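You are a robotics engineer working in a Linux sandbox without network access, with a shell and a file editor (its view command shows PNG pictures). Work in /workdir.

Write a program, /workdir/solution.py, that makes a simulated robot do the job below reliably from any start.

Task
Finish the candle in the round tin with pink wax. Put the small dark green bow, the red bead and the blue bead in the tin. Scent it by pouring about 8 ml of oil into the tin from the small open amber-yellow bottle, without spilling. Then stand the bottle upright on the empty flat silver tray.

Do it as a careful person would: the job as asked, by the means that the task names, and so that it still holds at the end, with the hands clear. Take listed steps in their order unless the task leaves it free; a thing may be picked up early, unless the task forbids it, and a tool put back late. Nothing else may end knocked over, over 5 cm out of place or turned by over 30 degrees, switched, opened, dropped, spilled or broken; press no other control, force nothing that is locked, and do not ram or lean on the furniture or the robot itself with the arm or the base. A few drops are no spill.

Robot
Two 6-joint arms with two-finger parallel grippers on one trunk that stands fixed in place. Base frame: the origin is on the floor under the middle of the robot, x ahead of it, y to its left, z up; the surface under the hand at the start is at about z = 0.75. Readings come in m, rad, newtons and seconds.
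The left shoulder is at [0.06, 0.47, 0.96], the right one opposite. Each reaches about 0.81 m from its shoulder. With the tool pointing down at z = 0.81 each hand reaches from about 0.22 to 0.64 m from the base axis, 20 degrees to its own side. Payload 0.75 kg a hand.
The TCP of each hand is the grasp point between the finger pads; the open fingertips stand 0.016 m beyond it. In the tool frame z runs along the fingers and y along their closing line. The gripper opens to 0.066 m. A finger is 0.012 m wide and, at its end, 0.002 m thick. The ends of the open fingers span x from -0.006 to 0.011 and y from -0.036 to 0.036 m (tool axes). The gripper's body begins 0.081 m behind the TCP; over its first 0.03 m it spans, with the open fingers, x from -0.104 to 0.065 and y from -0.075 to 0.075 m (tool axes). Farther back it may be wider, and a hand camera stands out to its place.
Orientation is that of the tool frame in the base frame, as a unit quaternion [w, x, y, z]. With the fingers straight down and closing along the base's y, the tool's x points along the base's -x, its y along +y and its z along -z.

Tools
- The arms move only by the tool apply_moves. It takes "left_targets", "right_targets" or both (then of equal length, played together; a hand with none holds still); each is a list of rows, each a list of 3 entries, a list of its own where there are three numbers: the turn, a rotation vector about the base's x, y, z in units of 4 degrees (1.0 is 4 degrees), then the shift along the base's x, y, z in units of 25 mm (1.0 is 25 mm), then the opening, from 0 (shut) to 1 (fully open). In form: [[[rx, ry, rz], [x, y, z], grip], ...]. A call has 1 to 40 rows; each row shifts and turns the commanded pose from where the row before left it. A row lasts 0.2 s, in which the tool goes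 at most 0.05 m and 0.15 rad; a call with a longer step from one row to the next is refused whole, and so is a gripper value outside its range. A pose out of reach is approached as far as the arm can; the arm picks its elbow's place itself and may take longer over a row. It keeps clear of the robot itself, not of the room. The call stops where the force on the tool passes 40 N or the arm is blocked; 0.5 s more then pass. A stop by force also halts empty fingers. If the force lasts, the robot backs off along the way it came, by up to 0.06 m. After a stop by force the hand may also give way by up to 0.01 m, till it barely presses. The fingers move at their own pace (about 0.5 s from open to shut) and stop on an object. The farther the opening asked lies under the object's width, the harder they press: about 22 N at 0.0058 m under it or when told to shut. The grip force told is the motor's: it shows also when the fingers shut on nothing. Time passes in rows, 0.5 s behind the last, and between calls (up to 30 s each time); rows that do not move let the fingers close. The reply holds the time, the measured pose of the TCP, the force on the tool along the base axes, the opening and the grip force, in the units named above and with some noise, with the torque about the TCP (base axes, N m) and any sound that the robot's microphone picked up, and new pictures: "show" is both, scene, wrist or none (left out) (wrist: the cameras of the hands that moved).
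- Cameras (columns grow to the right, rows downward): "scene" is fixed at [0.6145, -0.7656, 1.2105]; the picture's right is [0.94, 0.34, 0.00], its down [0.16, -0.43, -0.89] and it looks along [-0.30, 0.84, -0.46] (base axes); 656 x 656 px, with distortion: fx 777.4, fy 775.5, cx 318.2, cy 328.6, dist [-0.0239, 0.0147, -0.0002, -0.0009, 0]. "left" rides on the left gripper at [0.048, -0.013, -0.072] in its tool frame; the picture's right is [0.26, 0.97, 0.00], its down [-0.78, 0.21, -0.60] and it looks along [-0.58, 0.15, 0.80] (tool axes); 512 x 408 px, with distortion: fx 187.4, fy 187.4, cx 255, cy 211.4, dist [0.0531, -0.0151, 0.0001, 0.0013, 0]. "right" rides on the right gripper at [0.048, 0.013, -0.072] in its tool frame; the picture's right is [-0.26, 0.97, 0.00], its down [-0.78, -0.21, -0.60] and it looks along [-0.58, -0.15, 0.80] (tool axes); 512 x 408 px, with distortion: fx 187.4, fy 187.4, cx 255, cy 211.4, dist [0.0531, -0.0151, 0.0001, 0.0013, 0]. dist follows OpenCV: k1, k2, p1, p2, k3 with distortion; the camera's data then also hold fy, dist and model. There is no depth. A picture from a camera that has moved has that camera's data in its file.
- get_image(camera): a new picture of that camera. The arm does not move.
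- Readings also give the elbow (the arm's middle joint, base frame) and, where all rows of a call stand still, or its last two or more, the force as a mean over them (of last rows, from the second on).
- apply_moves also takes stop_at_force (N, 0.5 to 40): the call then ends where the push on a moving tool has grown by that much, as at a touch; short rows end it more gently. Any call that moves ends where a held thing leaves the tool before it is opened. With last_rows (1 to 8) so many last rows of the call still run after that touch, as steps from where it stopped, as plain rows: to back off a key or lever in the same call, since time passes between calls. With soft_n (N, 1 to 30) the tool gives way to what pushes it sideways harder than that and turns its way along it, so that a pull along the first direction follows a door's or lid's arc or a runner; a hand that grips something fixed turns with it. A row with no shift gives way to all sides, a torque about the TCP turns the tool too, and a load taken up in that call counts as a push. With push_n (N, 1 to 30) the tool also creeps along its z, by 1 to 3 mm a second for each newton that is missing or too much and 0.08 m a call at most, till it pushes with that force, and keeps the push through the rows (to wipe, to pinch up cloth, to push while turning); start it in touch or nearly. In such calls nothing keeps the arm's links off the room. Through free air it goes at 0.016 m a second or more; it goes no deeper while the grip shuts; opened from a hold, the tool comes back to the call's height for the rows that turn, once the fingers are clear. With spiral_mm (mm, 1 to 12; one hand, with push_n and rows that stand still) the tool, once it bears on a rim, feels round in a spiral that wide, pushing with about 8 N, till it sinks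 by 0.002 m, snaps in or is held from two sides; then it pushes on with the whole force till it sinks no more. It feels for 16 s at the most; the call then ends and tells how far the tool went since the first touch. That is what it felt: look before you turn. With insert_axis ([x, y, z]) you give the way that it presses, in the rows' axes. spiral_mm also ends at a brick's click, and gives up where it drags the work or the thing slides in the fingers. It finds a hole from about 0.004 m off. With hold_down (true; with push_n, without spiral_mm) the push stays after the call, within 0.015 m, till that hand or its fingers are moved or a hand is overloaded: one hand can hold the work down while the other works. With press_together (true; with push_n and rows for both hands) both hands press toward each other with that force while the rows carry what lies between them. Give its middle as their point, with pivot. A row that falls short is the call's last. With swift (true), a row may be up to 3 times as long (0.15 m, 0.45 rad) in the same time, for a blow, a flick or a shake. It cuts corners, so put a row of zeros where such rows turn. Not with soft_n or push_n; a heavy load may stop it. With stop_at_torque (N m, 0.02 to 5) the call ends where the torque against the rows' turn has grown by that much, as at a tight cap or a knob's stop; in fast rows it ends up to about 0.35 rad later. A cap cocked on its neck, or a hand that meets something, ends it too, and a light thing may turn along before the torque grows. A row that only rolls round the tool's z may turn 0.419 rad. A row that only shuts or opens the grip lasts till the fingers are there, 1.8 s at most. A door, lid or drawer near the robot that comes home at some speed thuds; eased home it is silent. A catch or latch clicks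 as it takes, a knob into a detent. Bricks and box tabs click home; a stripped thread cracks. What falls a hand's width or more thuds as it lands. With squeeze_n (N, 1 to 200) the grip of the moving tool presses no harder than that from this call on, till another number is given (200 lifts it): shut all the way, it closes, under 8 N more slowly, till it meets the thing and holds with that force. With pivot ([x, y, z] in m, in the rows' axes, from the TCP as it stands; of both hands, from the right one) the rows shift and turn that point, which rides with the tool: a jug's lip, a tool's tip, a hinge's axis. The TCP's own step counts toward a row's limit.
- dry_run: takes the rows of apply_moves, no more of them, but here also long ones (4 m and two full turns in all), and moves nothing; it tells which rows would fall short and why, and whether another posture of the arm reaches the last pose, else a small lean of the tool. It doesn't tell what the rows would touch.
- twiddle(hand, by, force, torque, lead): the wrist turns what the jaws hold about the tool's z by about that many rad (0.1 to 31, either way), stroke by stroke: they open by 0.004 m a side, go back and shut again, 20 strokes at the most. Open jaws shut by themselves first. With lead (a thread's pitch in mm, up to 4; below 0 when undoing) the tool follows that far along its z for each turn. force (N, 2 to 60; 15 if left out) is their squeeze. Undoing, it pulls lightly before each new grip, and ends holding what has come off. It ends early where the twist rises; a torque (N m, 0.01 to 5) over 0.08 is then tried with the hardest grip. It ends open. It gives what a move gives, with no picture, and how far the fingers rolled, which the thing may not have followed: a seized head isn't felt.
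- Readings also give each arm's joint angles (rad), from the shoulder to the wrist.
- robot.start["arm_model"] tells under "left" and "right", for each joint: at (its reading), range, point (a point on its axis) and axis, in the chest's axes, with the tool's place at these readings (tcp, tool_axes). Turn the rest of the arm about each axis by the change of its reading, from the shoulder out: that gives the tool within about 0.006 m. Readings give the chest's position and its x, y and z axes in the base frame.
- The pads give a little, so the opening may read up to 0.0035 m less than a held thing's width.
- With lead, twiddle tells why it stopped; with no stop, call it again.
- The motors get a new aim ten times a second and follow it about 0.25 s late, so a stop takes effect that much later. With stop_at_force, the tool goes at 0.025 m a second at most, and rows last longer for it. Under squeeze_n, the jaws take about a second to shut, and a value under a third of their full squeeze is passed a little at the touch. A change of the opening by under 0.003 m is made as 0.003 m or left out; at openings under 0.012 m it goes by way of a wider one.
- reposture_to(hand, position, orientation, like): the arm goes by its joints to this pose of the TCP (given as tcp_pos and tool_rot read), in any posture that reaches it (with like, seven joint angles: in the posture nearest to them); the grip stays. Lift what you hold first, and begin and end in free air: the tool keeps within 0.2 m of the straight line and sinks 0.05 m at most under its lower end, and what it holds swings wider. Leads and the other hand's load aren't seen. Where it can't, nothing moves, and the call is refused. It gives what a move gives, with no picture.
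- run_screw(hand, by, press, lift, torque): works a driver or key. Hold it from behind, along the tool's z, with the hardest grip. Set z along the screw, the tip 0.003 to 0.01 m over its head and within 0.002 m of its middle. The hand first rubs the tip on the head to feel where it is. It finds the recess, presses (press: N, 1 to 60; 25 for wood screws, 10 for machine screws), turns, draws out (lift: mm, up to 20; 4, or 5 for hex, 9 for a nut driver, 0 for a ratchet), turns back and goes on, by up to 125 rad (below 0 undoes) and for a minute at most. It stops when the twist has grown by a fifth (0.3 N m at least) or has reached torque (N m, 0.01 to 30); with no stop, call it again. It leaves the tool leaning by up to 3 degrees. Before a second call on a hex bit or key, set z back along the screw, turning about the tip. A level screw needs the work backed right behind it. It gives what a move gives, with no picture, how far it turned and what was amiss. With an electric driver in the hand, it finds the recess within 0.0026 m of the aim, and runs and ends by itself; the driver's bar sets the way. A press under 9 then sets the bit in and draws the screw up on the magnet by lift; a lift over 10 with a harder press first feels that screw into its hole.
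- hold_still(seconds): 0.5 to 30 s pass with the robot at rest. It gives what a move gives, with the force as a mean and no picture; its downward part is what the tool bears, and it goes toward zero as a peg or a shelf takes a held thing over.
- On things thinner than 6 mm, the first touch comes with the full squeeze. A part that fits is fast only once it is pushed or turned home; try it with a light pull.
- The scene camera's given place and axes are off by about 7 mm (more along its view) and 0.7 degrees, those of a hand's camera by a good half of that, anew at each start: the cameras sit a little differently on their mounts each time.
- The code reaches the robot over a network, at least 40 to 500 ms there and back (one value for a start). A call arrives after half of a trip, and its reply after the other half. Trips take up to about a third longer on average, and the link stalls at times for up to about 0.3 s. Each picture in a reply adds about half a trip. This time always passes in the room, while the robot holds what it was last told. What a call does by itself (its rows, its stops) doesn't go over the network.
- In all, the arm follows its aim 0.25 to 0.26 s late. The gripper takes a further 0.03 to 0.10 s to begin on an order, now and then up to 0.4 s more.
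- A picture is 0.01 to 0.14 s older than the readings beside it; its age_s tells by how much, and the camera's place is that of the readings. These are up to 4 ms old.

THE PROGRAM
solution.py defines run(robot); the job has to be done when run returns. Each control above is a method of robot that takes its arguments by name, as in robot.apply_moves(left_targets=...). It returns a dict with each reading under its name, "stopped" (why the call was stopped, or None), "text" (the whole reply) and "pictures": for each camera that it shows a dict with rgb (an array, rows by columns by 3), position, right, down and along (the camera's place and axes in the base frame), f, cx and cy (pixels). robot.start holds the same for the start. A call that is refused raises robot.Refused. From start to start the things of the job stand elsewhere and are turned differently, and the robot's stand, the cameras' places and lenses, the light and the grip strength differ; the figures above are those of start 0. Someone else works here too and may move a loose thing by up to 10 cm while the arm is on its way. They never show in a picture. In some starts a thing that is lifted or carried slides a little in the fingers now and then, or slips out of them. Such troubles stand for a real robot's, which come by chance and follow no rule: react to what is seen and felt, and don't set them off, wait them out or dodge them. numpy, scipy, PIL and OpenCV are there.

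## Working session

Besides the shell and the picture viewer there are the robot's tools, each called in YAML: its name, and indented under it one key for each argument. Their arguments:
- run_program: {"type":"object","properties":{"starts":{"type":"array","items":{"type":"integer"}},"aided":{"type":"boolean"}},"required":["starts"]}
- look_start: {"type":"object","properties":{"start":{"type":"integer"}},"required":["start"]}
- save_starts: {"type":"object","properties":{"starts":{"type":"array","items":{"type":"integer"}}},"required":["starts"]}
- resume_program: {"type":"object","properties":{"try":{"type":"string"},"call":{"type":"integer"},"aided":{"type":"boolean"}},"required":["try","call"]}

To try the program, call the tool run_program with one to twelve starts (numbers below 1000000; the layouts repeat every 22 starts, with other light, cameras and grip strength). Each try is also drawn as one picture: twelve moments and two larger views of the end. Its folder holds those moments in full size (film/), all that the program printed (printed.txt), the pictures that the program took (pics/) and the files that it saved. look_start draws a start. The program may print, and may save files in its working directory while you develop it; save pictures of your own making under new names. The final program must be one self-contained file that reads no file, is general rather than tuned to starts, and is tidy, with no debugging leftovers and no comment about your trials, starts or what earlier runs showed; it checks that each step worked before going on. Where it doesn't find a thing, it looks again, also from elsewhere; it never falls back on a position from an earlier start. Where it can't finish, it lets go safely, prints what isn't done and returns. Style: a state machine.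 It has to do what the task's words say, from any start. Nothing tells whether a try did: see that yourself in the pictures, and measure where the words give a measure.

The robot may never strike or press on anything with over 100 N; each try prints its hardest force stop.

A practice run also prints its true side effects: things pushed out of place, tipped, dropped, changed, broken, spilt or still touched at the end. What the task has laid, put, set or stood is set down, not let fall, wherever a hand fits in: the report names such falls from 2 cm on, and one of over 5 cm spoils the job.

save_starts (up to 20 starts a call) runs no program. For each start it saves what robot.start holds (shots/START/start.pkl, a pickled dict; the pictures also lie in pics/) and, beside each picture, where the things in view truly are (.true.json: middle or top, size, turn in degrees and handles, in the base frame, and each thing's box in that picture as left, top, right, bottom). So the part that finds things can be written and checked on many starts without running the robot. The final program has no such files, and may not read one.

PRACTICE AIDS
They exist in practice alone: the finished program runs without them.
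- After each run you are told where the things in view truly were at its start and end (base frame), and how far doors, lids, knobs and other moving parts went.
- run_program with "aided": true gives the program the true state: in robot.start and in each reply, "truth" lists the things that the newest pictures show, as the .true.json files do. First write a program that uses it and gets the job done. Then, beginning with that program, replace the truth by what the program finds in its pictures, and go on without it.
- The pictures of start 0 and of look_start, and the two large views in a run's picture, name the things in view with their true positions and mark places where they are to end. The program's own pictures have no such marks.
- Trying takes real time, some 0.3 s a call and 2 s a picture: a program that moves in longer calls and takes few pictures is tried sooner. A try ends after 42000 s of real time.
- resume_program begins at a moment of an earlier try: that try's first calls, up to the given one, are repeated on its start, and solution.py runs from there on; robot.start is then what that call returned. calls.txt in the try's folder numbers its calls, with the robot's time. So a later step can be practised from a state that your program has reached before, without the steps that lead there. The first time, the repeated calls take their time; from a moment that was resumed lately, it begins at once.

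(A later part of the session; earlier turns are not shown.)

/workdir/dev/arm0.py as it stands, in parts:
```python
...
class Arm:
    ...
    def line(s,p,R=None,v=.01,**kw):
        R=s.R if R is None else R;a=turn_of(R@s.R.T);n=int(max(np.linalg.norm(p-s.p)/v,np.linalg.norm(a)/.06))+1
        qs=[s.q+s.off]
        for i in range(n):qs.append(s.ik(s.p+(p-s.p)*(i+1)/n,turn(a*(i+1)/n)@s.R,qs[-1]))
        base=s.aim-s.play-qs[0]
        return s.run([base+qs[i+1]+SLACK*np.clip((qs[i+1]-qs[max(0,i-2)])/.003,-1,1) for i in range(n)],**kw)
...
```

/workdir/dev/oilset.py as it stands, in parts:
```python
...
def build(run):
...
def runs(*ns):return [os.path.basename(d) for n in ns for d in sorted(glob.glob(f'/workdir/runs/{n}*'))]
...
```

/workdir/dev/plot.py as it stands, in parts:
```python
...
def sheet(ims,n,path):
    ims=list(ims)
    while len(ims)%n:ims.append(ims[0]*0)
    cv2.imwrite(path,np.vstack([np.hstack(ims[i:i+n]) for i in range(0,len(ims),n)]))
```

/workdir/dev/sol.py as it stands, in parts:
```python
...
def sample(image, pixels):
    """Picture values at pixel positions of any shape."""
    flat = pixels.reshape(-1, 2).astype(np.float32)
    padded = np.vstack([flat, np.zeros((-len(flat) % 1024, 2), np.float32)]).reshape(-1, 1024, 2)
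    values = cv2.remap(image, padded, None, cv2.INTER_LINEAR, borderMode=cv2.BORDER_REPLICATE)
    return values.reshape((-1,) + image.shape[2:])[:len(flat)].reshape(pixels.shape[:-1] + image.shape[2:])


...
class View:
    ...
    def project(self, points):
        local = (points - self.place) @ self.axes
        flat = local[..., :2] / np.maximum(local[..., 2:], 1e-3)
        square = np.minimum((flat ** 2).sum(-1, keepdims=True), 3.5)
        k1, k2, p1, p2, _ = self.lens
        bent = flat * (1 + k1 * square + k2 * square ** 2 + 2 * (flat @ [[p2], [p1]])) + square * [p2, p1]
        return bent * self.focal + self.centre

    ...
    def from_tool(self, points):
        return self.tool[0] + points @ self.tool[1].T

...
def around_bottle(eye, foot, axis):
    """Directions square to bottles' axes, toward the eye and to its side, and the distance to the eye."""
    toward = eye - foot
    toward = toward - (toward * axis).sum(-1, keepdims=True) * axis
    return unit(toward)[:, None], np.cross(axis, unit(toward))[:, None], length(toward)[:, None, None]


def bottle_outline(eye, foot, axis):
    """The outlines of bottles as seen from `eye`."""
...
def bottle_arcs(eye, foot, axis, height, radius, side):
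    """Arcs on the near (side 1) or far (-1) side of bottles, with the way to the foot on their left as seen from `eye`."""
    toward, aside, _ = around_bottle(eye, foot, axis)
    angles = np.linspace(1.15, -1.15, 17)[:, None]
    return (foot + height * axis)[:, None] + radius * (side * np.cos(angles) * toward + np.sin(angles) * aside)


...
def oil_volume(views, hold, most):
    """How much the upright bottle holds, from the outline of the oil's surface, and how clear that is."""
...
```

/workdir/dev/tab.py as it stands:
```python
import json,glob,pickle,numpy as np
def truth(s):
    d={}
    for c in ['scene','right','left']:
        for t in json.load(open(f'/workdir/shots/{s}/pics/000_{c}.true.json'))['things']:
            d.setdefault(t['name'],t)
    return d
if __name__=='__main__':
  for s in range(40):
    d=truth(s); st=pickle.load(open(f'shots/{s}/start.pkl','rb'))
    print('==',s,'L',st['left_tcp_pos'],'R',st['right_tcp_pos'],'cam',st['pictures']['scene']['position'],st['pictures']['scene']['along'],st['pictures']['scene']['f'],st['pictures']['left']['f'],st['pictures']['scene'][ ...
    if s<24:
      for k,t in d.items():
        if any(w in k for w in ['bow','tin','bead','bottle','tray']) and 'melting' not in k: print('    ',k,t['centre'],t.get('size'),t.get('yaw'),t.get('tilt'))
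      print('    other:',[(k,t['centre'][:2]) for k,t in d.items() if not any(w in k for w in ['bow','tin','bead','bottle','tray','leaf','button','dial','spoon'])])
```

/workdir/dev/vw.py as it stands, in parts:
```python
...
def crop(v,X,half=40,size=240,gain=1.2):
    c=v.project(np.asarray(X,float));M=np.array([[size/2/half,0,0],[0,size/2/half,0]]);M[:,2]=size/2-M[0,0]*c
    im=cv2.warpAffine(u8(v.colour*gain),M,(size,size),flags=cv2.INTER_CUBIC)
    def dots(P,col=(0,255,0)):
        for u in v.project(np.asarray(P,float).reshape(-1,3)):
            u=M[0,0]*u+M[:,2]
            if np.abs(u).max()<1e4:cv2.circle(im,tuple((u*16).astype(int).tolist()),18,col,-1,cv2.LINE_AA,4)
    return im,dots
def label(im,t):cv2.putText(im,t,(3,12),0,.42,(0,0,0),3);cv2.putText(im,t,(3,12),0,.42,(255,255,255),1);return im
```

```bash
cd /workdir/dev; ls; cat mk.sh; cat wrapper.py; cat oilset.py; cat holdcmp.py; cat vw.py; cat brief.py
```

```text
__pycache__
an1.py
an2.py
an3.py
an4.py
an5.py
arm0.py
base.py
brief.py
cache
cal.pkl
cmd.py
crops.py
fing.py
fing2.py
fing3.pkl
fing3.py
hist.py
holdcmp.py
kin.py
map.npz
mk.sh
mkmap.py
off.py
oil.py
oilset.py
plot.py
pnp0.py
pv.py
rec.py
reg.py
rel.py
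sol.py
sub.py
svopt.py
t1.py
t10.py
t11.py
t12.py
t2.py
t3.py
t4.py
t5.py
t6.py
t7.py
t8.py
t9.py
tab.py
touch.py
tr.py
v1.py
vw.py
wrapper.py
cd /workdir; cat src/*.py > dev/sol.py
import sys
sys.path.insert(0,'/workdir/dev')
import sol, numpy as np, time
from rec import Rec
np.set_printoptions(precision=2,suppress=True,linewidth=200)
def run(robot):
    robot=Rec(robot);f=open('out.txt','w',buffering=1);t0=time.process_time()
    def note(*a):
        if a[0]=='==':robot.tag=a[1]+':'+str(a[2])
        print(*a,*(['call',robot.n,'cpu %.0f'%(time.process_time()-t0)] if a[0]=='==' else []),file=f)
        if a[0]=='  POUR' and robot.start.get('truth'):
            t={t['name']:t for t in robot.get_image(camera='scene')['truth']}
            b,n=t.get('yellow fragrance oil bottle'),t.get('candle tin')
            if b and n:
                arm=job.arm;p,R=arm.pose;ax=R@job.hold.axis;h=sol.unit(ax*[1,1,0]);c=np.array(b['centre'])
                lip=c+ax*sol.BOTTLE_HEIGHT/2-[0,0,sol.NECK_RADIUS];d=lip-n['centre']
                print('  TRUE tilt',b['tilt'],'lip onward %.1f aside %.1f over rim %.1f'%(d@h*1e3,np.cross(h,d)[2]*1e3,(lip[2]-.776)*1e3),file=f)
    sol.note=note
    job=sol.Job(robot);job.run()
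"""all upright in-hand pictures by epoch between draughts; cached with the fitted holds"""
from vw import *
def build(run):
    f=f'/workdir/dev/cache/{run}.pkl'
    if os.path.exists(f):return pickle.load(open(f,'rb'))
    arms,V,T=run_views(run);L=load(run);ep=0;out=[];hold=PLAIN_HOLD;q={}
    rolled=[i for i,e in enumerate(L) if e['tag'].startswith('pour') and any(len(e['kw'].get(s+'_targets',[]))==10 and not np.any([r[0]+r[1] for r in e['kw'][s+'_targets']]) for s in arms)]
    for v in V:
        if v.arm and .028<v.width<.04 and v.tag.endswith('bottle') and L[v.i-1]['name']=='apply_moves':
            if v.tag.startswith('grasp'):hold=PLAIN_HOLD
            for sp in ((0.003,0.001,0.003,0.04,0.015),(0.008,0.002,0.008,0.15,0.02)):
                h,m=fit_hold(v,hold,np.array(sp))
                if m>.33:break
            hold=h;v.hold,v.m,v.ep,v.run=h,m,sum(i<v.i for i in rolled),run
            v.rested=len(L[v.i-1]['kw'].get(v.cam+'_targets',[]))==12
            v.arm=None;out.append(v)
    os.makedirs('/workdir/dev/cache',exist_ok=True);pickle.dump(out,open(f,'wb'));return out
def runs(*ns):return [os.path.basename(d) for n in ns for d in sorted(glob.glob(f'/workdir/runs/{n}*'))]
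if __name__=='__main__':
    for run in runs(*sys.argv[1:]):
        S=build(run);print(run)
        for ep in sorted({v.ep for v in S}):
            print('  ',ep,*['%d%s:%.2f(%.2f)'%(v.i,'*'*v.rested,*oil_volume([v],v.hold,13 if ep else 28)) for v in S if v.ep==ep])
from vw import *
np.set_printoptions(precision=1)
for run in sys.argv[1].split(','):
    arms,V,T=run_views(run);L=load(run);print(run)
    H=[l for l in open(f'/workdir/runs/{run}/out.txt') if l.startswith('  hold')]
    for v in V:
        t={t['name']:t for t in v.truth or []}.get(TN['bottle'],{})
        if v.arm and t and .028<v.width<.04 and v.tag.endswith('bottle') and L[v.i-1]['name']=='apply_moves':
            c=tool_axes(0,BOTTLE_LEAN)@((np.array(t['centre'])-v.tool[0])@v.tool[1])
            print(' ',v.i,v.tag[:5],'true centre',c*1e3,'tilt',t['tilt'],'tool tilt %.1f'%np.degrees(PLAIN_HOLD.tilt(v.tool[1])),'|',H.pop(0).strip() if H else '')
"""views of a full run with the errors that the run itself found"""
from off import *
import sol,re
sol.note=lambda *a:None
np.set_printoptions(precision=2)
def run_views(run):
    arms,V,T=views_of(run)
    t=open(f'/workdir/runs/{run}/out.txt').read();m=re.search(r'errors (\[.*?\]) (\[.*?\])(?: (\[.*?\]))?',t,re.S)
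    E=[np.array(g.strip('[]').split(),float)*1e-3 for g in m.groups() if g]
    arms['right'].errors[:]=E[0];arms['left'].errors[:]=E[1]
    if len(E)>2:[v for v in V if v.cam=='scene'][0].errors[:]=E[2]
    for v in V:v.correct();v.mask_fingers()
    return arms,V,T
def crop(v,X,half=40,size=240,gain=1.2):
    c=v.project(np.asarray(X,float));M=np.array([[size/2/half,0,0],[0,size/2/half,0]]);M[:,2]=size/2-M[0,0]*c
    im=cv2.warpAffine(u8(v.colour*gain),M,(size,size),flags=cv2.INTER_CUBIC)
    def dots(P,col=(0,255,0)):
        for u in v.project(np.asarray(P,float).reshape(-1,3)):
            u=M[0,0]*u+M[:,2]
            if np.abs(u).max()<1e4:cv2.circle(im,tuple((u*16).astype(int).tolist()),18,col,-1,cv2.LINE_AA,4)
    return im,dots
def label(im,t):cv2.putText(im,t,(3,12),0,.42,(0,0,0),3);cv2.putText(im,t,(3,12),0,.42,(255,255,255),1);return im
import sys,glob,re
for d in sorted(glob.glob('/workdir/runs/%s_*'%sys.argv[1]),key=lambda d:int(d.split('start')[1])):
    print('---',d.split('/')[-1],'layout',int(d.split('start')[1])%22)
    L=open(d+'/out.txt').read().split('\n')
    print(' '.join(l.split()[1][:4]+(l.split()[-5][0].upper() if l.split()[1]=='approach' else '') for l in L if l.startswith('==')))
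    for l in L:
        if re.match(r'TROUBLE|  TRUE',l):print(l[:200])
        elif l.startswith('  OIL'):print(l.split('expected')[0],end='')
        elif l.startswith('  POUR'):print(l.split('lip')[0],end='')
    print()
```

```bash
cd /workdir; ls runs | tr '\n' ' '; echo; cd dev; cat off.py rec.py; grep -n "" ../runs/015*start54/out.txt | sed -n '/approach bottle/,$p' | cut -c1-190 | head -120
```

```text
003_start0 004_start0 004_start22 005_start0 006_start22 007_start0 008_start12 008_start13 008_start15 008_start16 008_start20 008_start26 008_start28 008_start3 008_start31 008_start33 008_start39 008_start8 009_start44 009_start45 010_start44 010_start45 011_start44 012_start44 012_start45 013_start46 013_start47 013_start48 013_start49 013_start50 013_start51 014_start46 015_start52 015_start53 015_start54 015_start55 015_start56 015_start57 015_start58 015_start59 016_start53 
import sys;sys.path.insert(0,'/workdir/dev')
from sol import *
from rec import load
from tab import truth
from plot import sheet
import glob,os,pickle,time
np.set_printoptions(precision=1,suppress=True,linewidth=190)
TN={BOW:'green resin bow',RED_BEAD:'red glass bead',BLUE_BEAD:'blue glass bead',TIN:'candle tin',CAP:'yellow fragrance oil bottle cap',PALE_BEAD:'white glass bead','bottle':'yellow fragrance oil bottle','tray':'cooling tray'}
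class Fake:
    def __init__(s,start):s.start=start
def views_of(run,upto=None):
    L=load(run);rb=Fake(L[0]['r']);arms={s:Arm(rb,s) for s in('left','right')};G={k:white_balance(p['rgb']) for k,p in rb.start['pictures'].items()};se=np.zeros(6);V=[]
    for i,e in enumerate(L[:upto]):
        r=e['r']
        if 'left_joint angles' in r:
            for a in arms.values():a.read(r)
        for k,p in r['pictures'].items():
            v=View(p,G[k],arms[k].errors if k in arms else se,arms.get(k));v.cam=k;v.i=i;v.tag=e['tag'];v.truth=r.get('truth');V.append(v)
    s=int(run.split('start')[1]);T=truth(s%22);T={k:np.array(T[n]['centre']) for k,n in TN.items() if n in T}
    return arms,V,T
RUNS=[os.path.basename(r) for r in sorted(glob.glob('/workdir/runs/00[78]*'))]
def calib(arms,V):calibrate(list(arms.values()),V)
def cached(run):
    arms,V,T=views_of(run);C=pickle.load(open('/workdir/dev/cal.pkl','rb'))[run]
    arms['left'].errors[:]=C[0];arms['right'].errors[:]=C[1];[v for v in V if v.cam=='scene'][0].errors[:]=C[2]
    for v in V:v.correct();v.mask_fingers()
    P={n:np.median([s.place for s in agreed([s for v in V for s in sightings(v,n) if s.on_wood>.6 and s.place[0]<.7],.005)[0]],0) for n in(RED_BEAD,CAP,TIN)}
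    d=np.mean([P[n]-T[n] for n in P],0)*[1,1,0];T={k:t+d for k,t in T.items()};T['off']=T[CAP]*[1,1,0]-[.36,-.04,0]
    return arms,V,T
def u8(c):return (np.clip(c[...,::-1],0,1)*255).astype(np.uint8).copy()
"""dev only: records calls and replies"""
import pickle,cv2,numpy as np,time
class Rec:
    def __init__(s,robot):
        s._r=robot;s.start=robot.start;s.Refused=robot.Refused;s.log=[];s._f=open('log.pkl','wb');s._add('start',{},robot.start);s.tag='';s.last=robot.start
    def _add(s,name,kw,r):
        d=dict(r);d['pictures']={k:{**p,'rgb':cv2.imencode('.png',p['rgb'],[cv2.IMWRITE_PNG_COMPRESSION,1])[1]} for k,p in r.get('pictures',{}).items()}
        pickle.dump(dict(name=name,kw=kw,r=d,tag=getattr(s,'tag','') if name!='start' else ''),s._f);s._f.flush();s.n=s.__dict__.get('n',-1)+1
    def __getattr__(s,name):
        f=getattr(s._r,name)
        def g(*a,**kw):
            r=f(*a,**kw);s._add(name,kw,r);s.last=r;return r
        return g
def load(run):
    o=[];f=open(f'/workdir/runs/{run}/log.pkl','rb')
    while True:
        try:e=pickle.load(f)
        except Exception:break
        for p in e['r']['pictures'].values():p['rgb']=cv2.imdecode(p['rgb'],1)
        o.append(e)
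    return o
181:== approach bottle left call 170 cpu 24
182:  travel 44 [ -0.39   7.74 -13.41] [-1.18  0.73  1.64  1.16  1.05 -2.18] top 1.004
183:  see bottle left [453.54 102.08] moved [4.31 1.94] 0.69
184:== grasp bottle left call 172 cpu 24
185:  reach [-0.29 -0.69 -0.35]
186:  fit [-1.94  0.87  1.75] 0.51
187:  reach [ 0.    0.98 -0.36]
188:  fit [-0.25 -0.45 -0.7 ] 0.48
189:  reach [0.25 1.43 0.33]
190:  closed 0.0339
191:  hold [ 4.48  0.75 -7.61] [-0.23  0.3 ] 0.14 0.0286
192:  hold [  3.87   1.18 -10.79] [-10.87  -0.07] 0.18 0.0286
193:TROUBLE the bottle is not seen in the hand
194:== recover bottle left call 180 cpu 25
195:== deliver bottle left call 182 cpu 25
196:  see tin scene [392.59 -60.8 ] moved [0.88 3.54] 0.89
197:  NOT SEEN tray scene [426. 288.] moved [4. 8.] 0.48
198:== pour bottle left call 183 cpu 25
199:  hold [ 6.4   0.52 -7.37] [ 0.3  -0.09] 0.15 0.0286
200:  hold [  3.55   0.8  -11.23] [-10.62  -0.42] 0.2 0.0286
201:TROUBLE the bottle is not seen in the hand
202:== recover bottle left call 185 cpu 25
203:== deliver bottle left call 187 cpu 25
204:  see tin scene [392.63 -60.78] moved [0.91 3.56] 0.89
205:  NOT SEEN tray scene [426. 288.] moved [4. 8.] 0.48
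206:== pour bottle left call 188 cpu 25
207:  hold [ 5.35  0.39 -7.75] [0.03 0.31] 0.15 0.0286
208:  hold [  7.08   0.47 -10.21] [-10.54   0.19] 0.2 0.0286
209:TROUBLE the bottle is not seen in the hand
210:== recover bottle left call 190 cpu 26
211:== deliver bottle left call 192 cpu 26
212:  see tin scene [392.72 -60.77] moved [1.   3.57] 0.89
213:  NOT SEEN tray scene [426. 288.] moved [4. 8.] 0.48
214:== pour bottle left call 193 cpu 26
215:  hold [ 5.96  0.39 -8.51] [0.35 0.03] 0.15 0.0286
216:  hold [  6.87   0.49 -11.09] [-10.15   0.09] 0.21 0.0286
217:TROUBLE the bottle is not seen in the hand
218:== recover bottle left call 195 cpu 26
219:== deliver bottle left call 197 cpu 26
220:  see tin scene [392.62 -60.77] moved [0.9  3.58] 0.89
221:  NOT SEEN tray scene [426. 288.] moved [4. 8.] 0.48
222:== pour bottle left call 198 cpu 27
223:  hold [ 5.53  0.31 -9.06] [1.32 0.26] 0.12 0.0286
224:  hold [  6.44   0.9  -11.33] [-5.63 -0.91] 0.19 0.0286
225:TROUBLE the bottle is not seen in the hand
226:== recover bottle left call 200 cpu 27
227:== deliver bottle left call 202 cpu 27
228:  see tin scene [392.62 -60.77] moved [0.9  3.57] 0.89
229:  NOT SEEN tray scene [426. 288.] moved [4. 8.] 0.48
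230:== pour bottle left call 203 cpu 27
231:  hold [ 6.11  0.56 -9.36] [0.75 0.09] 0.11 0.0286
232:  hold [  2.22  -0.22 -28.4 ] [1.77 0.59] 0.39 0.0286
233:  OIL 10.71 0.71 expected
234:== regrip bottle left call 206 cpu 28
235:  travel 5 [ 2.39 -1.32  1.31] [-1.08  0.65  1.63  1.23  1.04 -2.12] top 0.862
236:  reach [ 0.96 -0.25  0.29]
237:  down [ 1.5  -1.42  1.66]
238:== choose bottle left call 212 cpu 28
239:  see bottle scene [437.14 108.99] moved [-3.25  2.49] 0.78
240:  see tin scene [392.55 -60.79] moved [0.83 3.55] 0.9
241:  see tray scene [422. 284.] moved [0. 4.] 0.62
242:  worth right [0.79 0.8  -inf]
243:  worth left [0.99 0.86 0.99]
244:== approach bottle left call 213 cpu 28
245:  travel 4 [-1.92 -0.92  3.47] [-1.21  0.69  1.67  1.17  1.08 -2.23] top 0.848
246:  see bottle left [441.29 107.52] moved [0.9  1.03] 0.68
247:== grasp bottle left call 215 cpu 28
248:  reach [ 0.97  0.03 -0.93]
249:  fit [ 0.37 -0.21  1.68] 0.51
250:  reach [-0.34  0.82  1.21]
251:  fit [-0.59 -0.07 -0.18] 0.49
252:  reach [ 0.27  0.42 -0.59]
253:  closed 0.0331
254:  hold [4.08 0.33 2.23] [-1.24  0.01] 0.41 0.0331
255:== deliver bottle left call 223 cpu 29
256:  see tin scene [392.59 -60.78] moved [0.87 3.56] 0.89
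257:  see tray scene [426. 288.] moved [4. 8.] 0.5
258:== pour bottle left call 224 cpu 29
259:  travel 23 [-0.26 -1.67  3.99] [-1.16  0.84  1.32  1.24  0.72 -1.79] top 0.832
260:  hold [4.25 0.44 1.86] [ 0.31 -0.2 ] 0.54 0.0331
261:  see tin left [400.19 -60.69] moved [8.47 3.65] 0.47
262:  see tin left [400.25 -60.88] moved [ 0.06 -0.19] 0.48
263:  reach [-0.37 -0.19 -0.5 ]
264:  half [-1.6   1.69 -5.11] miss [0.77 3.37]
265:  POUR [88.3  88.46  0.  ] from 10.71 keep 6.71 lip [ 2.05  4.15 60.34]
266:  TRUE tilt 88 lip onward -10.6 aside -0.4 over rim 35.4
267:  back [-0.21  2.41 -6.38]
268:== pour bottle left call 234 cpu 30
269:  hold [3.86 0.46 1.25] [ 0.51 -0.83] 0.53 0.0331
270:  OIL 6.76 0.82 expected
271:  see tin left [399.89 -60.86] moved [-0.3  -0.17] 0.48
272:  reach [-1.2  -0.79 -0.34]
273:  half [-1.58 -2.12 -1.23] miss [ 0.92 -0.93]
274:  POUR [93.48 93.22  0.82] from 6.76 keep 2.91 lip [ 2.41 -0.15 62.46]
275:  TRUE tilt 92 lip onward -8.1 aside 3.0 over rim 37.6
276:  back [ 1.08 -1.63 -0.16]
277:== pour bottle left call 244 cpu 30
278:  hold [4.42 1.97 1.38] [-0.98 -0.99] 0.46 0.0331
279:  OIL 3.45 0.58 expected
280:  see tin left [397.93 -60.67] moved [-2.26  0.02] 0.55
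281:  reach [-0.73 -2.   -0.54]
282:  half [-1.81 -1.51 -3.31] miss [ 1.24 -1.01]
283:  POUR [93.18 93.29  0.29] from 3.45 keep 2.74 lip [ 1.41 -1.48 61.92]
284:  TRUE tilt 93 lip onward -8.2 aside 1.2 over rim 36.6
285:  back [-1.17 -1.8  -2.31]
286:== pour bottle left call 253 cpu 31
287:  hold [4.21 2.01 1.76] [-1.32 -0.94] 0.49 0.0331
288:  OIL 2.0 0.62 expected
289:== stand bottle left call 256 cpu 32
290:  travel 40 [ 2.54 -2.44  3.74] [-0.87  0.64  1.73  0.91  1.34 -2.42] top 0.836
291:  hold [4.93 1.88 1.59] [-1.67 -1.05] 0.42 0.033
292:  see tray left [422. 288.] moved [0. 8.] 0.52
293:  reach [-0.44  2.31 -1.48]
294:  down [ 3.29 -0.65  2.41]
295:== inspect bottle left call 264 cpu 32
296:  travel 42 [ 0.24 -1.18  6.49] [-0.08 -0.38  2.15 -0.    1.36 -0.09] top 1.0
297:  see tray left [422. 280.] moved [0. 0.] 0.62
298:  final [426.61 279.17 754.  ] 0.6324659741443136
299:== choose bottle left call 268 cpu 33
300:== park bottle left call 268 cpu 33
```

```bash
cd /workdir/dev; python3 holdcmp.py $(cd ../runs; ls -d 015*start54 015*start55 013*start47 013*start51 | tr '\n' ',' | sed 's/,$//') 2>&1 | cut -c1-170
```

```text
013_start47
  117 grasp true centre [  2.1   1.9 -13.5] tilt 1 tool tilt 0.6 | hold [ 3.91  0.65 -4.7 ] [0.05 0.02] 0.43 0.0329
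  120 pour: true centre [  1.7   2.  -14.1] tilt 1 tool tilt 0.7 | hold [ 3.65  0.92 -4.31] [-0.1  -0.38] 0.45 0.0329
  123 pour: true centre [  1.2   0.4 -12.8] tilt 1 tool tilt 1.0 | hold [ 2.14  0.38 -4.11] [-0.86  0.09] 0.42 0.0326
  135 pour: true centre [  1.5  -0.1 -13. ] tilt 1 tool tilt 1.2 | hold [ 2.38  0.21 -5.19] [-0.88 -0.3 ] 0.42 0.0326
  145 pour: true centre [  2.9   0.5 -13.2] tilt 3 tool tilt 1.2 | hold [ 4.57  0.25 -5.24] [-2.49 -0.53] 0.46 0.0326
  154 pour: true centre [  4.    0.6 -18.5] tilt 6 tool tilt 1.3 | hold [ 5.98 -0.27 -9.77] [-4.89 -1.35] 0.44 0.0328
  165 pour: true centre [  3.8  -0.3 -17.9] tilt 3 tool tilt 4.8 | hold [  4.7   -0.68 -10.06] [-5.96 -0.81] 0.54 0.0328
  168 stand true centre [  3.5   2.1 -20.7] tilt 2 tool tilt 4.7 | hold [  5.     0.4  -10.91] [-7.36 -0.47] 0.56 0.0328
013_start51
  121 grasp true centre [ 4.7  1.  -8.7] tilt 0 tool tilt 0.4 | hold [ 3.29 -0.   -2.85] [1.27 0.14] 0.41 0.0328
  124 pour: true centre [ 4.8  0.4 -9.7] tilt 0 tool tilt 0.5 | hold [ 3.52  0.05 -3.17] [ 1.64 -0.02] 0.42 0.0328
  127 pour: true centre [ 4.7  2.7 -8.5] tilt 2 tool tilt 1.6 | hold [ 3.36 -1.03 -3.28] [ 0.31 -0.14] 0.4 0.0328
  136 pour: true centre [ 4.3  2.9 -9.6] tilt 1 tool tilt 0.5 | hold [ 5.07 -0.44 -2.97] [0.61 0.13] 0.46 0.0328
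  145 pour: true centre [  4.7   2.9 -14.2] tilt 4 tool tilt 0.2 | hold [ 4.46 -0.5  -8.2 ] [-1.29  0.81] 0.4 0.0328
  148 pour: true centre [  4.6   3.  -13.4] tilt 2 tool tilt 2.2 | hold [ 4.16 -0.2  -7.81] [-2.19  0.44] 0.54 0.0328
  150 pour: true centre [  3.7   2.6 -12.9] tilt 1 tool tilt 2.2 | hold [ 3.98 -0.69 -7.74] [-2.45  0.83] 0.5 0.0328
  158 pour: true centre [  4.4   3.9 -13.8] tilt 2 tool tilt 1.7 | hold [ 5.04  0.02 -7.38] [-2.55  0.97] 0.41 0.0328
  161 pour: true centre [  4.4   3.3 -13.4] tilt 1 tool tilt 2.4 | hold [ 4.49 -0.11 -7.35] [-1.83  1.35] 0.5 0.0328
  164 pour: true centre [  3.3   3.4 -13.2] tilt 1 tool tilt 2.4 | hold [ 3.87  0.01 -7.28] [-2.7   1.07] 0.5 0.0328
  175 pour: true centre [  3.    3.6 -14. ] tilt 1 tool tilt 2.4 | hold [ 2.44 -0.55 -8.46] [-3.38  0.67] 0.43 0.0328
  201 grasp true centre [ 5.4  2.5 -8.3] tilt 1 tool tilt 1.1 | hold [ 3.31  0.03 -1.93] [-0.33  0.23] 0.46 0.0328
  204 pour: true centre [ 3.5  4.2 -7.1] tilt 2 tool tilt 1.1 | hold [ 2.37 -0.87 -2.17] [0.65 0.4 ] 0.4 0.0328
  206 pour: true centre [  4.7   3.4 -10.6] tilt 3 tool tilt 1.7 | hold [ 3.01 -0.2  -5.24] [-0.38  0.13] 0.42 0.0328
  216 pour: true centre [  5.1   2.7 -13.4] tilt 6 tool tilt 0.3 | hold [ 6.29 -1.39 -7.61] [-4.43  0.31] 0.38 0.0326
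  238 grasp true centre [ 4.4  1.4 -9.9] tilt 1 tool tilt 0.2 | hold [ 2.21 -0.51 -4.25] [-1.43  0.18] 0.42 0.0328
  241 pour: true centre [ 3.4  3.6 -8.5] tilt 2 tool tilt 2.3 | hold [ 2.23  0.22 -3.04] [-1.31  0.04] 0.44 0.0328
  249 pour: true centre [ 5.1  3.9 -9.9] tilt 2 tool tilt 2.5 | hold [ 3.74 -0.71 -4.46] [-2.44 -0.16] 0.38 0.0328
  255 pour: true centre [ 5.2  4.3 -9.8] tilt 2 tool tilt 2.5 | hold [ 3.46 -0.21 -4.55] [-2.16 -0.46] 0.4 0.0328
  261 pour: true centre [ 5.   3.9 -9.5] tilt 2 tool tilt 2.6 | hold [ 3.83  0.4  -4.74] [-1.51  0.19] 0.41 0.0328
  272 pour: true centre [ 5.6  2.5 -9. ] tilt 1 tool tilt 0.3 | hold [ 4.66 -0.86 -3.55] [-0.9  -0.03] 0.45 0.0328
  276 stand true centre [  6.4  -0.  -10.1] tilt 6 tool tilt 5.7 | hold [ 3.46 -0.12 -4.72] [-1.49 -0.33] 0.43 0.0328
015_start54
  180 grasp true centre [  0.6  -4.  -35.1] tilt 2 tool tilt 0.2 | hold [ 4.48  0.75 -7.61] [-0.23  0.3 ] 0.14 0.0286
  185 pour: true centre [  1.   -4.  -35.1] tilt 2 tool tilt 0.2 | hold [  3.87   1.18 -10.79] [-10.87  -0.07] 0.18 0.0286
  190 pour: true centre [  1.1  -4.3 -34.6] tilt 2 tool tilt 0.2 | hold [ 6.4   0.52 -7.37] [ 0.3  -0.09] 0.15 0.0286
  195 pour: true centre [  0.5  -4.1 -35.1] tilt 3 tool tilt 0.1 | hold [  3.55   0.8  -11.23] [-10.62  -0.42] 0.2 0.0286
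  200 pour: true centre [  1.   -3.8 -34.9] tilt 3 tool tilt 0.2 | hold [ 5.35  0.39 -7.75] [0.03 0.31] 0.15 0.0286
  205 pour: true centre [  0.7  -4.4 -34.9] tilt 3 tool tilt 0.3 | hold [  7.08   0.47 -10.21] [-10.54   0.19] 0.2 0.0286
  223 grasp true centre [ 3.5 -3.5 -5. ] tilt 0 tool tilt 1.1 | hold [ 5.96  0.39 -8.51] [0.35 0.03] 0.15 0.0286
  226 pour: true centre [ 3.7 -2.4 -4.8] tilt 1 tool tilt 1.5 | hold [  6.87   0.49 -11.09] [-10.15   0.09] 0.21 0.0286
  236 pour: true centre [ 3.8 -2.8 -5.5] tilt 1 tool tilt 0.7 | hold [ 5.53  0.31 -9.06] [1.32 0.26] 0.12 0.0286
  246 pour: true centre [ 3.6 -2.2 -5.2] tilt 1 tool tilt 0.5 | hold [  6.44   0.9  -11.33] [-5.63 -0.91] 0.19 0.0286
  255 pour: true centre [ 4.1 -2.2 -4.5] tilt 1 tool tilt 0.5 | hold [ 6.11  0.56 -9.36] [0.75 0.09] 0.11 0.0286
  258 stand true centre [ 2.1 -2.5 -7.1] tilt 2 tool tilt 1.1 | hold [  2.22  -0.22 -28.4 ] [1.77 0.59] 0.39 0.0286
015_start55
  135 grasp true centre [ 2.   0.3 -8.4] tilt 1 tool tilt 0.9 | hold [ 4.56  0.49 -0.78] [-0.71 -0.41] 0.44 0.0328
  138 pour: true centre [ 1.7  0.9 -7.9] tilt 1 tool tilt 1.0 | hold [ 4.64  0.34 -0.8 ] [-1.05 -0.41] 0.45 0.0328
  195 grasp true centre [-2.  -0.5 -6.3] tilt 1 tool tilt 0.8 | hold [1.71 0.61 0.49] [-0.38  0.54] 0.45 0.0335
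  198 pour: true centre [ -1.   -1.3 -23.5] tilt 4 tool tilt 1.2 | hold [  2.44   1.08 -17.24] [-2.77  0.75] 0.2 0.033
  200 pour: true centre [ -1.2  -3.4 -22.5] tilt 1 tool tilt 5.4 | hold [  1.98   0.79 -17.58] [-4.65  0.36] 0.38 0.033
  210 pour: true centre [ -1.9  -1.7 -23.6] tilt 0 tool tilt 4.1 | hold [  1.13  -0.46 -16.7 ] [-4.9   0.06] 0.44 0.033
  237 grasp true centre [ 2.6 -1.2 -7.7] tilt 0 tool tilt 0.4 | hold [  1.82   0.02 -16.68] [-4.11 -0.12] 0.44 0.033
  240 pour: true centre [ 1.8 -1.9 -8.9] tilt 2 tool tilt 1.3 | hold [ 6.36  0.62 -0.78] [0.9  0.02] 0.39 0.0328
  251 pour: true centre [  4.1  -0.5 -11.3] tilt 4 tool tilt 1.7 | hold [ 7.44  0.61 -1.35] [ 1.36 -0.31] 0.42 0.0328
  264 pour: true centre [  3.4  -0.7 -12.3] tilt 2 tool tilt 0.3 | hold [ 6.57  2.55 -5.47] [-0.18 -0.87] 0.35 0.0328
  275 pour: true centre [  3.   -2.5 -10.8] tilt 1 tool tilt 2.1 | hold [ 6.04  1.19 -5.95] [-1.92 -0.71] 0.41 0.0328
  278 stand true centre [  3.7   2.1 -13. ] tilt 4 tool tilt 1.6 | hold [ 8.    0.23 -4.19] [-0.58 -0.55] 0.41 0.0328
```

```bash
cd /workdir/dev; time python3 oilset.py 012 013 015 2>&1 | cut -c1-200
```

```text
012_start44
   0 125:10.84(0.89) 128*:11.03(0.88) 131*:10.50(0.79)
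   1 140*:4.14(0.62)
   2 148*:4.04(0.65)
   3 158*:2.60(0.58) 161:3.29(0.69)
012_start45
   0 133:10.88(0.87) 136*:10.61(0.88) 139:10.70(0.93)
   1 148*:5.55(0.89)
   2 157*:3.03(0.80)
   3 168*:2.39(0.76) 171:2.94(0.76)
013_start46
   0 127:10.57(0.85) 130*:10.64(0.86) 133:11.08(0.97)
   1 143*:5.27(0.81)
   2 154*:2.54(0.73) 157:3.56(0.70)
013_start47
   0 117:10.55(0.83) 120*:10.57(0.80) 123:10.66(0.79)
   1 135*:5.96(0.74)
   2 145*:4.68(0.79)
   3 154*:3.25(0.64)
   4 165*:2.36(0.54) 168:2.01(0.29)
013_start48
   0 123:10.26(0.90) 126*:10.58(0.86) 129:10.41(0.95)
   1 141*:6.02(0.81)
   2 156*:2.04(0.71) 160:3.09(0.51)
013_start49
   0 126:11.02(0.94) 129*:11.39(0.90) 132:11.79(0.95)
   1 143*:7.04(0.87)
   2 154*:3.26(0.80) 157:3.78(0.79)
013_start50
   0 123:10.96(0.88) 126*:11.36(0.88) 129:10.78(0.81)
   1 138*:7.36(0.89)
   2 147*:6.19(0.85)
   3 158*:1.75(0.53) 161:1.33(0.37)
013_start51
   0 121:10.82(0.88) 124*:10.86(0.88) 127:11.05(0.95)
   1 136*:5.05(0.90)
   2 145*:6.07(0.78) 148:5.26(0.54) 150:6.02(0.68)
   3 158*:4.94(0.18) 161:3.58(0.18) 164:2.92(0.42)
   4 175*:1.06(0.24) 201:1.14(0.44) 204:2.11(0.20) 206*:0.92(0.45)
   5 216*:0.80(0.31) 238:1.63(0.32) 241:2.83(0.21)
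   6 249*:2.36(0.21) 255*:1.34(0.29) 261*:1.52(0.24)
   7 272*:0.66(0.72) 276:7.44(0.37)
015_start52
   0 121:10.68(0.91) 124*:10.59(0.91) 127:9.55(0.85)
   1 137*:6.84(0.82)
   2 149*:4.97(0.75)
   3 159*:2.77(0.66) 162:3.90(0.57)
015_start53
   0 225:10.77(0.82) 228*:10.75(0.81) 231:10.70(0.85)
   1 241*:6.58(0.90)
   2 251*:3.41(0.79)
   3 261*:2.48(0.73) 264:2.56(0.67)
015_start54
   0 180:23.33(0.52) 185*:10.65(0.72) 190*:10.70(0.71) 195*:10.70(0.71) 200*:10.68(0.71) 205*:10.68(0.72) 223:10.92(0.93) 226:10.78(0.91)
   1 236*:6.76(0.83)
   2 246*:3.44(0.58)
   3 255*:2.00(0.62) 258:3.16(0.46)
015_start55
   0 135:10.77(0.89) 138*:10.77(0.89) 195:10.58(0.90) 198:9.83(0.81) 200:10.41(0.68)
   1 210*:5.04(0.62) 237:5.58(0.80) 240:4.73(0.96)
   2 251*:6.30(0.68)
   3 264*:5.20(0.85)
   4 275*:2.67(0.85) 278:4.06(0.69)
015_start56
   0 136:10.32(0.80) 139*:10.78(0.84) 142:10.56(0.86)
   1 151*:6.44(0.86)
   2 162*:3.58(0.76)
   3 173*:3.50(0.77)
   4 183*:3.28(0.77)
   5 192*:3.07(0.73) 195:3.25(0.70)
015_start57
   0 122:10.99(0.91) 125*:11.43(0.88) 128:10.87(0.98)
   1 139*:6.63(0.94)
   2 150*:4.65(0.90)
   3 161*:3.82(0.76) 181:3.40(0.82) 184:3.29(0.88) 187:3.49(0.80)
015_start58
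   0 115:11.03(0.89) 118*:11.13(0.89) 121:10.84(0.85)
   1 131*:7.03(0.94)
   2 141*:3.13(0.85) 144:3.81(0.87)
015_start59
   0 125:10.76(0.95) 128*:10.80(0.94) 131:10.64(0.91)
   1 141*:7.04(0.86)
   2 151*:3.29(0.82) 154:3.69(0.62)
real	0m30.310s
user	0m28.820s
sys	0m1.289s
```

```bash
cd /workdir/dev; cat plot.py | head -40; cat > ov.py <<'E'
from oilset import *
def show(items,fit=None,name='a',dots_on=True):
    ims=[]
    for run,ids in items:
        for v in build(run):
            if v.i in ids:
                h=fit(v) if fit else v.hold
                foot=v.from_tool(h.foot);ax=v.tool[1]@h.axis
                im,dots=crop(v,v.from_tool(PLAIN_HOLD.foot+PLAIN_HOLD.axis*.03),half=85,size=380,gain=1.15)
                if dots_on:
                    dots(bottle_outline(v.place,foot[None],ax[None])[0],(255,0,0))
                    dots(bottle_arcs(v.place,foot[None],ax[None],BOTTLE_FLOOR,BORE,1)[0][::2],(0,255,0))
                    vol,m=oil_volume([v],h,14)
                    dots(bottle_arcs(v.place,(foot+ax*(BOTTLE_FLOOR+vol/ML_PER_METRE))[None],UP,0,BORE,1)[0][::2],(0,0,255))
                ims.append(label(im,'%s %d'%(run[-2:],v.i)+(' %.2f'%vol if dots_on else '')))
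    sheet(ims,4,f'/workdir/viz/{name}.png')
if __name__=='__main__':
    show([('015_start52',(121,127,159,162)),('015_start54',(246,255,258,205)),('015_start55',(251,264,275,278))])
E
python3 ov.py
```

```text
import cv2,numpy as np
def panel(series,w=260,h=220,title='',line=False):
    im=np.full((h,w,3),255,np.uint8)
    X=np.concatenate([np.asarray(s[0],float) for s in series]);Y=np.concatenate([np.asarray(s[1],float) for s in series])
    x0,x1,y0,y1=np.nanmin(X),np.nanmax(X)+1e-9,np.nanmin(Y),np.nanmax(Y)+1e-9
    f=lambda x,y:(int(10+(x-x0)/(x1-x0)*(w-20)),int(h-20-(y-y0)/(y1-y0)*(h-40)))
    if x0<0<x1:cv2.line(im,f(0,y0),f(0,y1),(200,)*3)
    if y0<0<y1:cv2.line(im,f(x0,0),f(x1,0),(200,)*3)
    cols=[(200,0,0),(0,0,220),(0,150,0),(200,0,200),(0,150,200),(0,0,0),(200,150,0)]
    for k,(x,y) in enumerate(series):
        pr=None
        for i,(a,b) in enumerate(zip(x,y)):
            if np.isnan(a+b):continue
            c=cols[k%7] if len(series)>1 else tuple(int(v) for v in cv2.applyColorMap(np.uint8([[255*i/len(x)]]),cv2.COLORMAP_JET)[0,0])
            line or cv2.circle(im,f(a,b),2,c,-1)
            if line and pr:cv2.line(im,pr,f(a,b),c)
            pr=f(a,b)
    cv2.putText(im,f'{title} y[{y0:.3g},{y1:.3g}]',(4,12),0,.4,(0,0,0));cv2.putText(im,f'x[{x0:.3g},{x1:.3g}]',(4,h-4),0,.4,(0,0,0));cv2.rectangle(im,(0,0),(w-1,h-1),(0,0,0))
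    return im
def sheet(ims,n,path):
    ims=list(ims)
    while len(ims)%n:ims.append(ims[0]*0)
    cv2.imwrite(path,np.vstack([np.hstack(ims[i:i+n]) for i in range(0,len(ims),n)]))
```

View /workdir/viz/a.png

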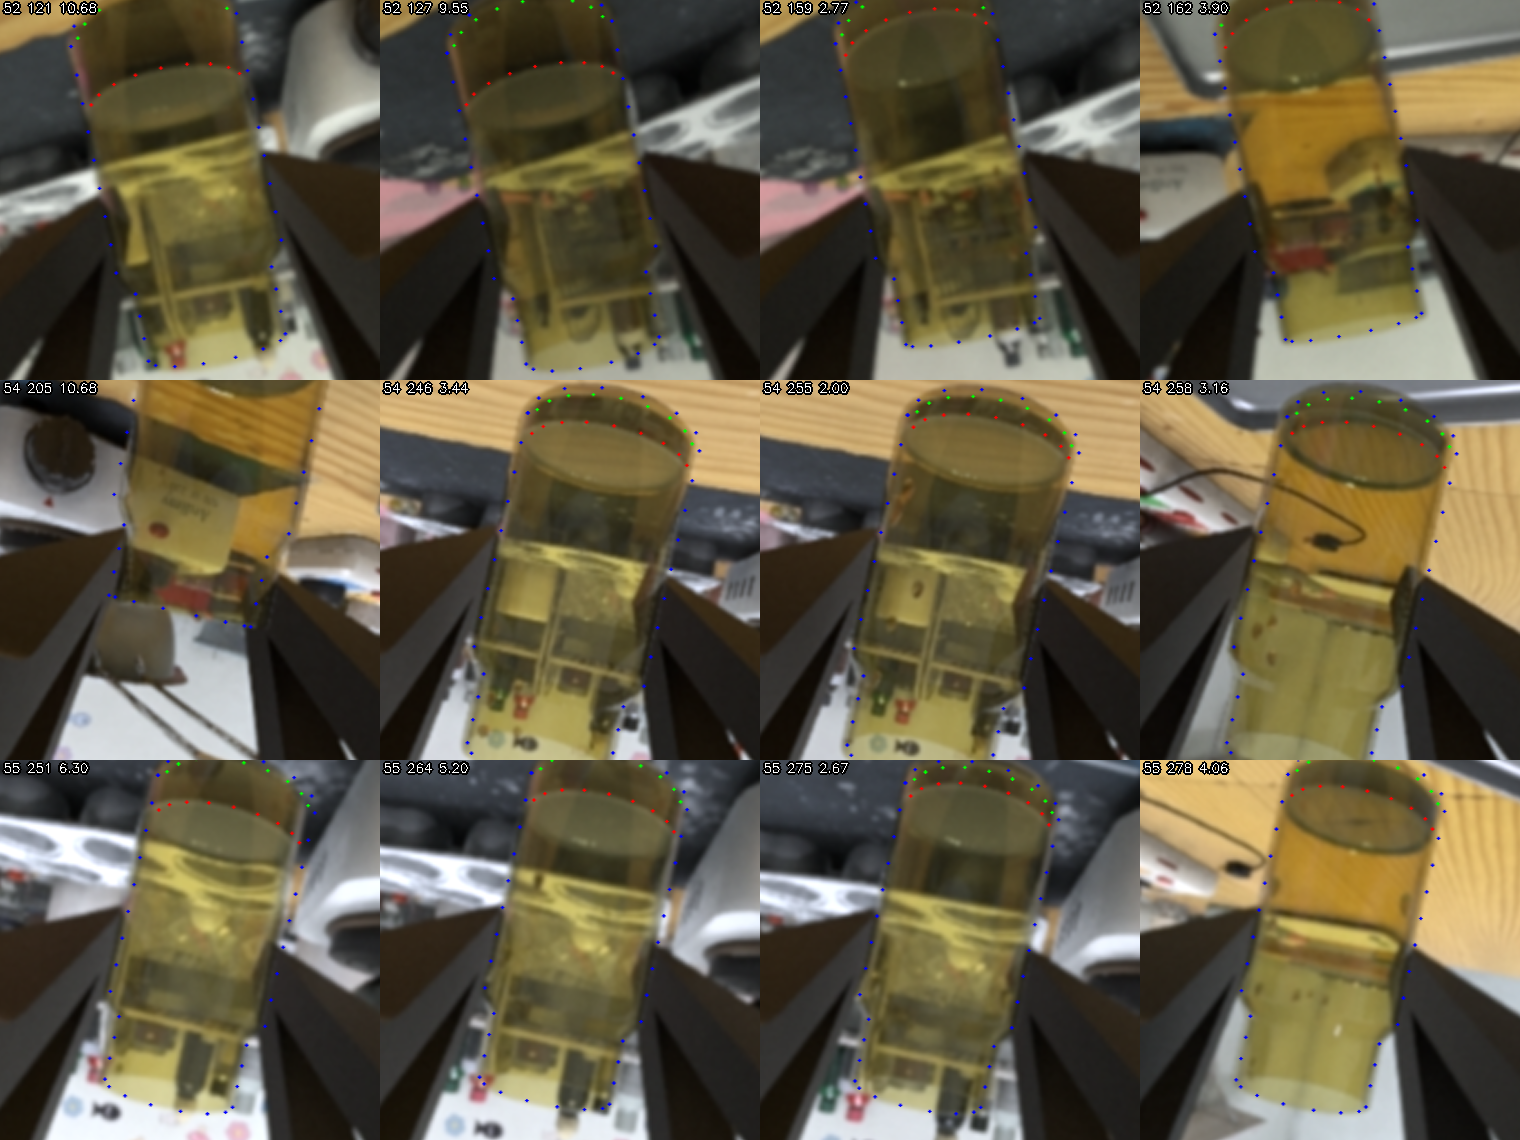

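```bash
cd /workdir/dev; cat > ov2.py <<'E'
from oilset import *
ims=[]
for run in runs('012','013','015'):
    S=[v for v in build(run) if v.m>.33]
    for v in (S[0],S[2],S[-1]):
        h=v.hold;foot=v.from_tool(h.foot);ax=v.tool[1]@h.axis
        hs=np.arange(-.005,.020,.0002);ang=np.linspace(1.5,-1.5,150)[:,None]
        t,a,_=around_bottle(v.place,foot[None],ax[None])
        P=foot+hs[:,None,None]*ax+BOTTLE_RADIUS*(np.cos(ang)*t[0]+np.sin(ang)*a[0])
        c=sample(v.colour,v.project(P));im=u8((c/np.percentile(c,99))**.7)
        im=cv2.resize(im,(190,190))
        for k in (0,.003):y=int((k+.005)/.025*190);cv2.line(im,(0,y),(14,y),(0,255,0));cv2.line(im,(176,y),(190,y),(0,255,0))
        ims.append(label(im,'%s %d'%(run[-2:],v.i)))
sheet(ims,8,'/workdir/viz/a.png')
E
python3 ov2.py
```

```text
(no output)
```

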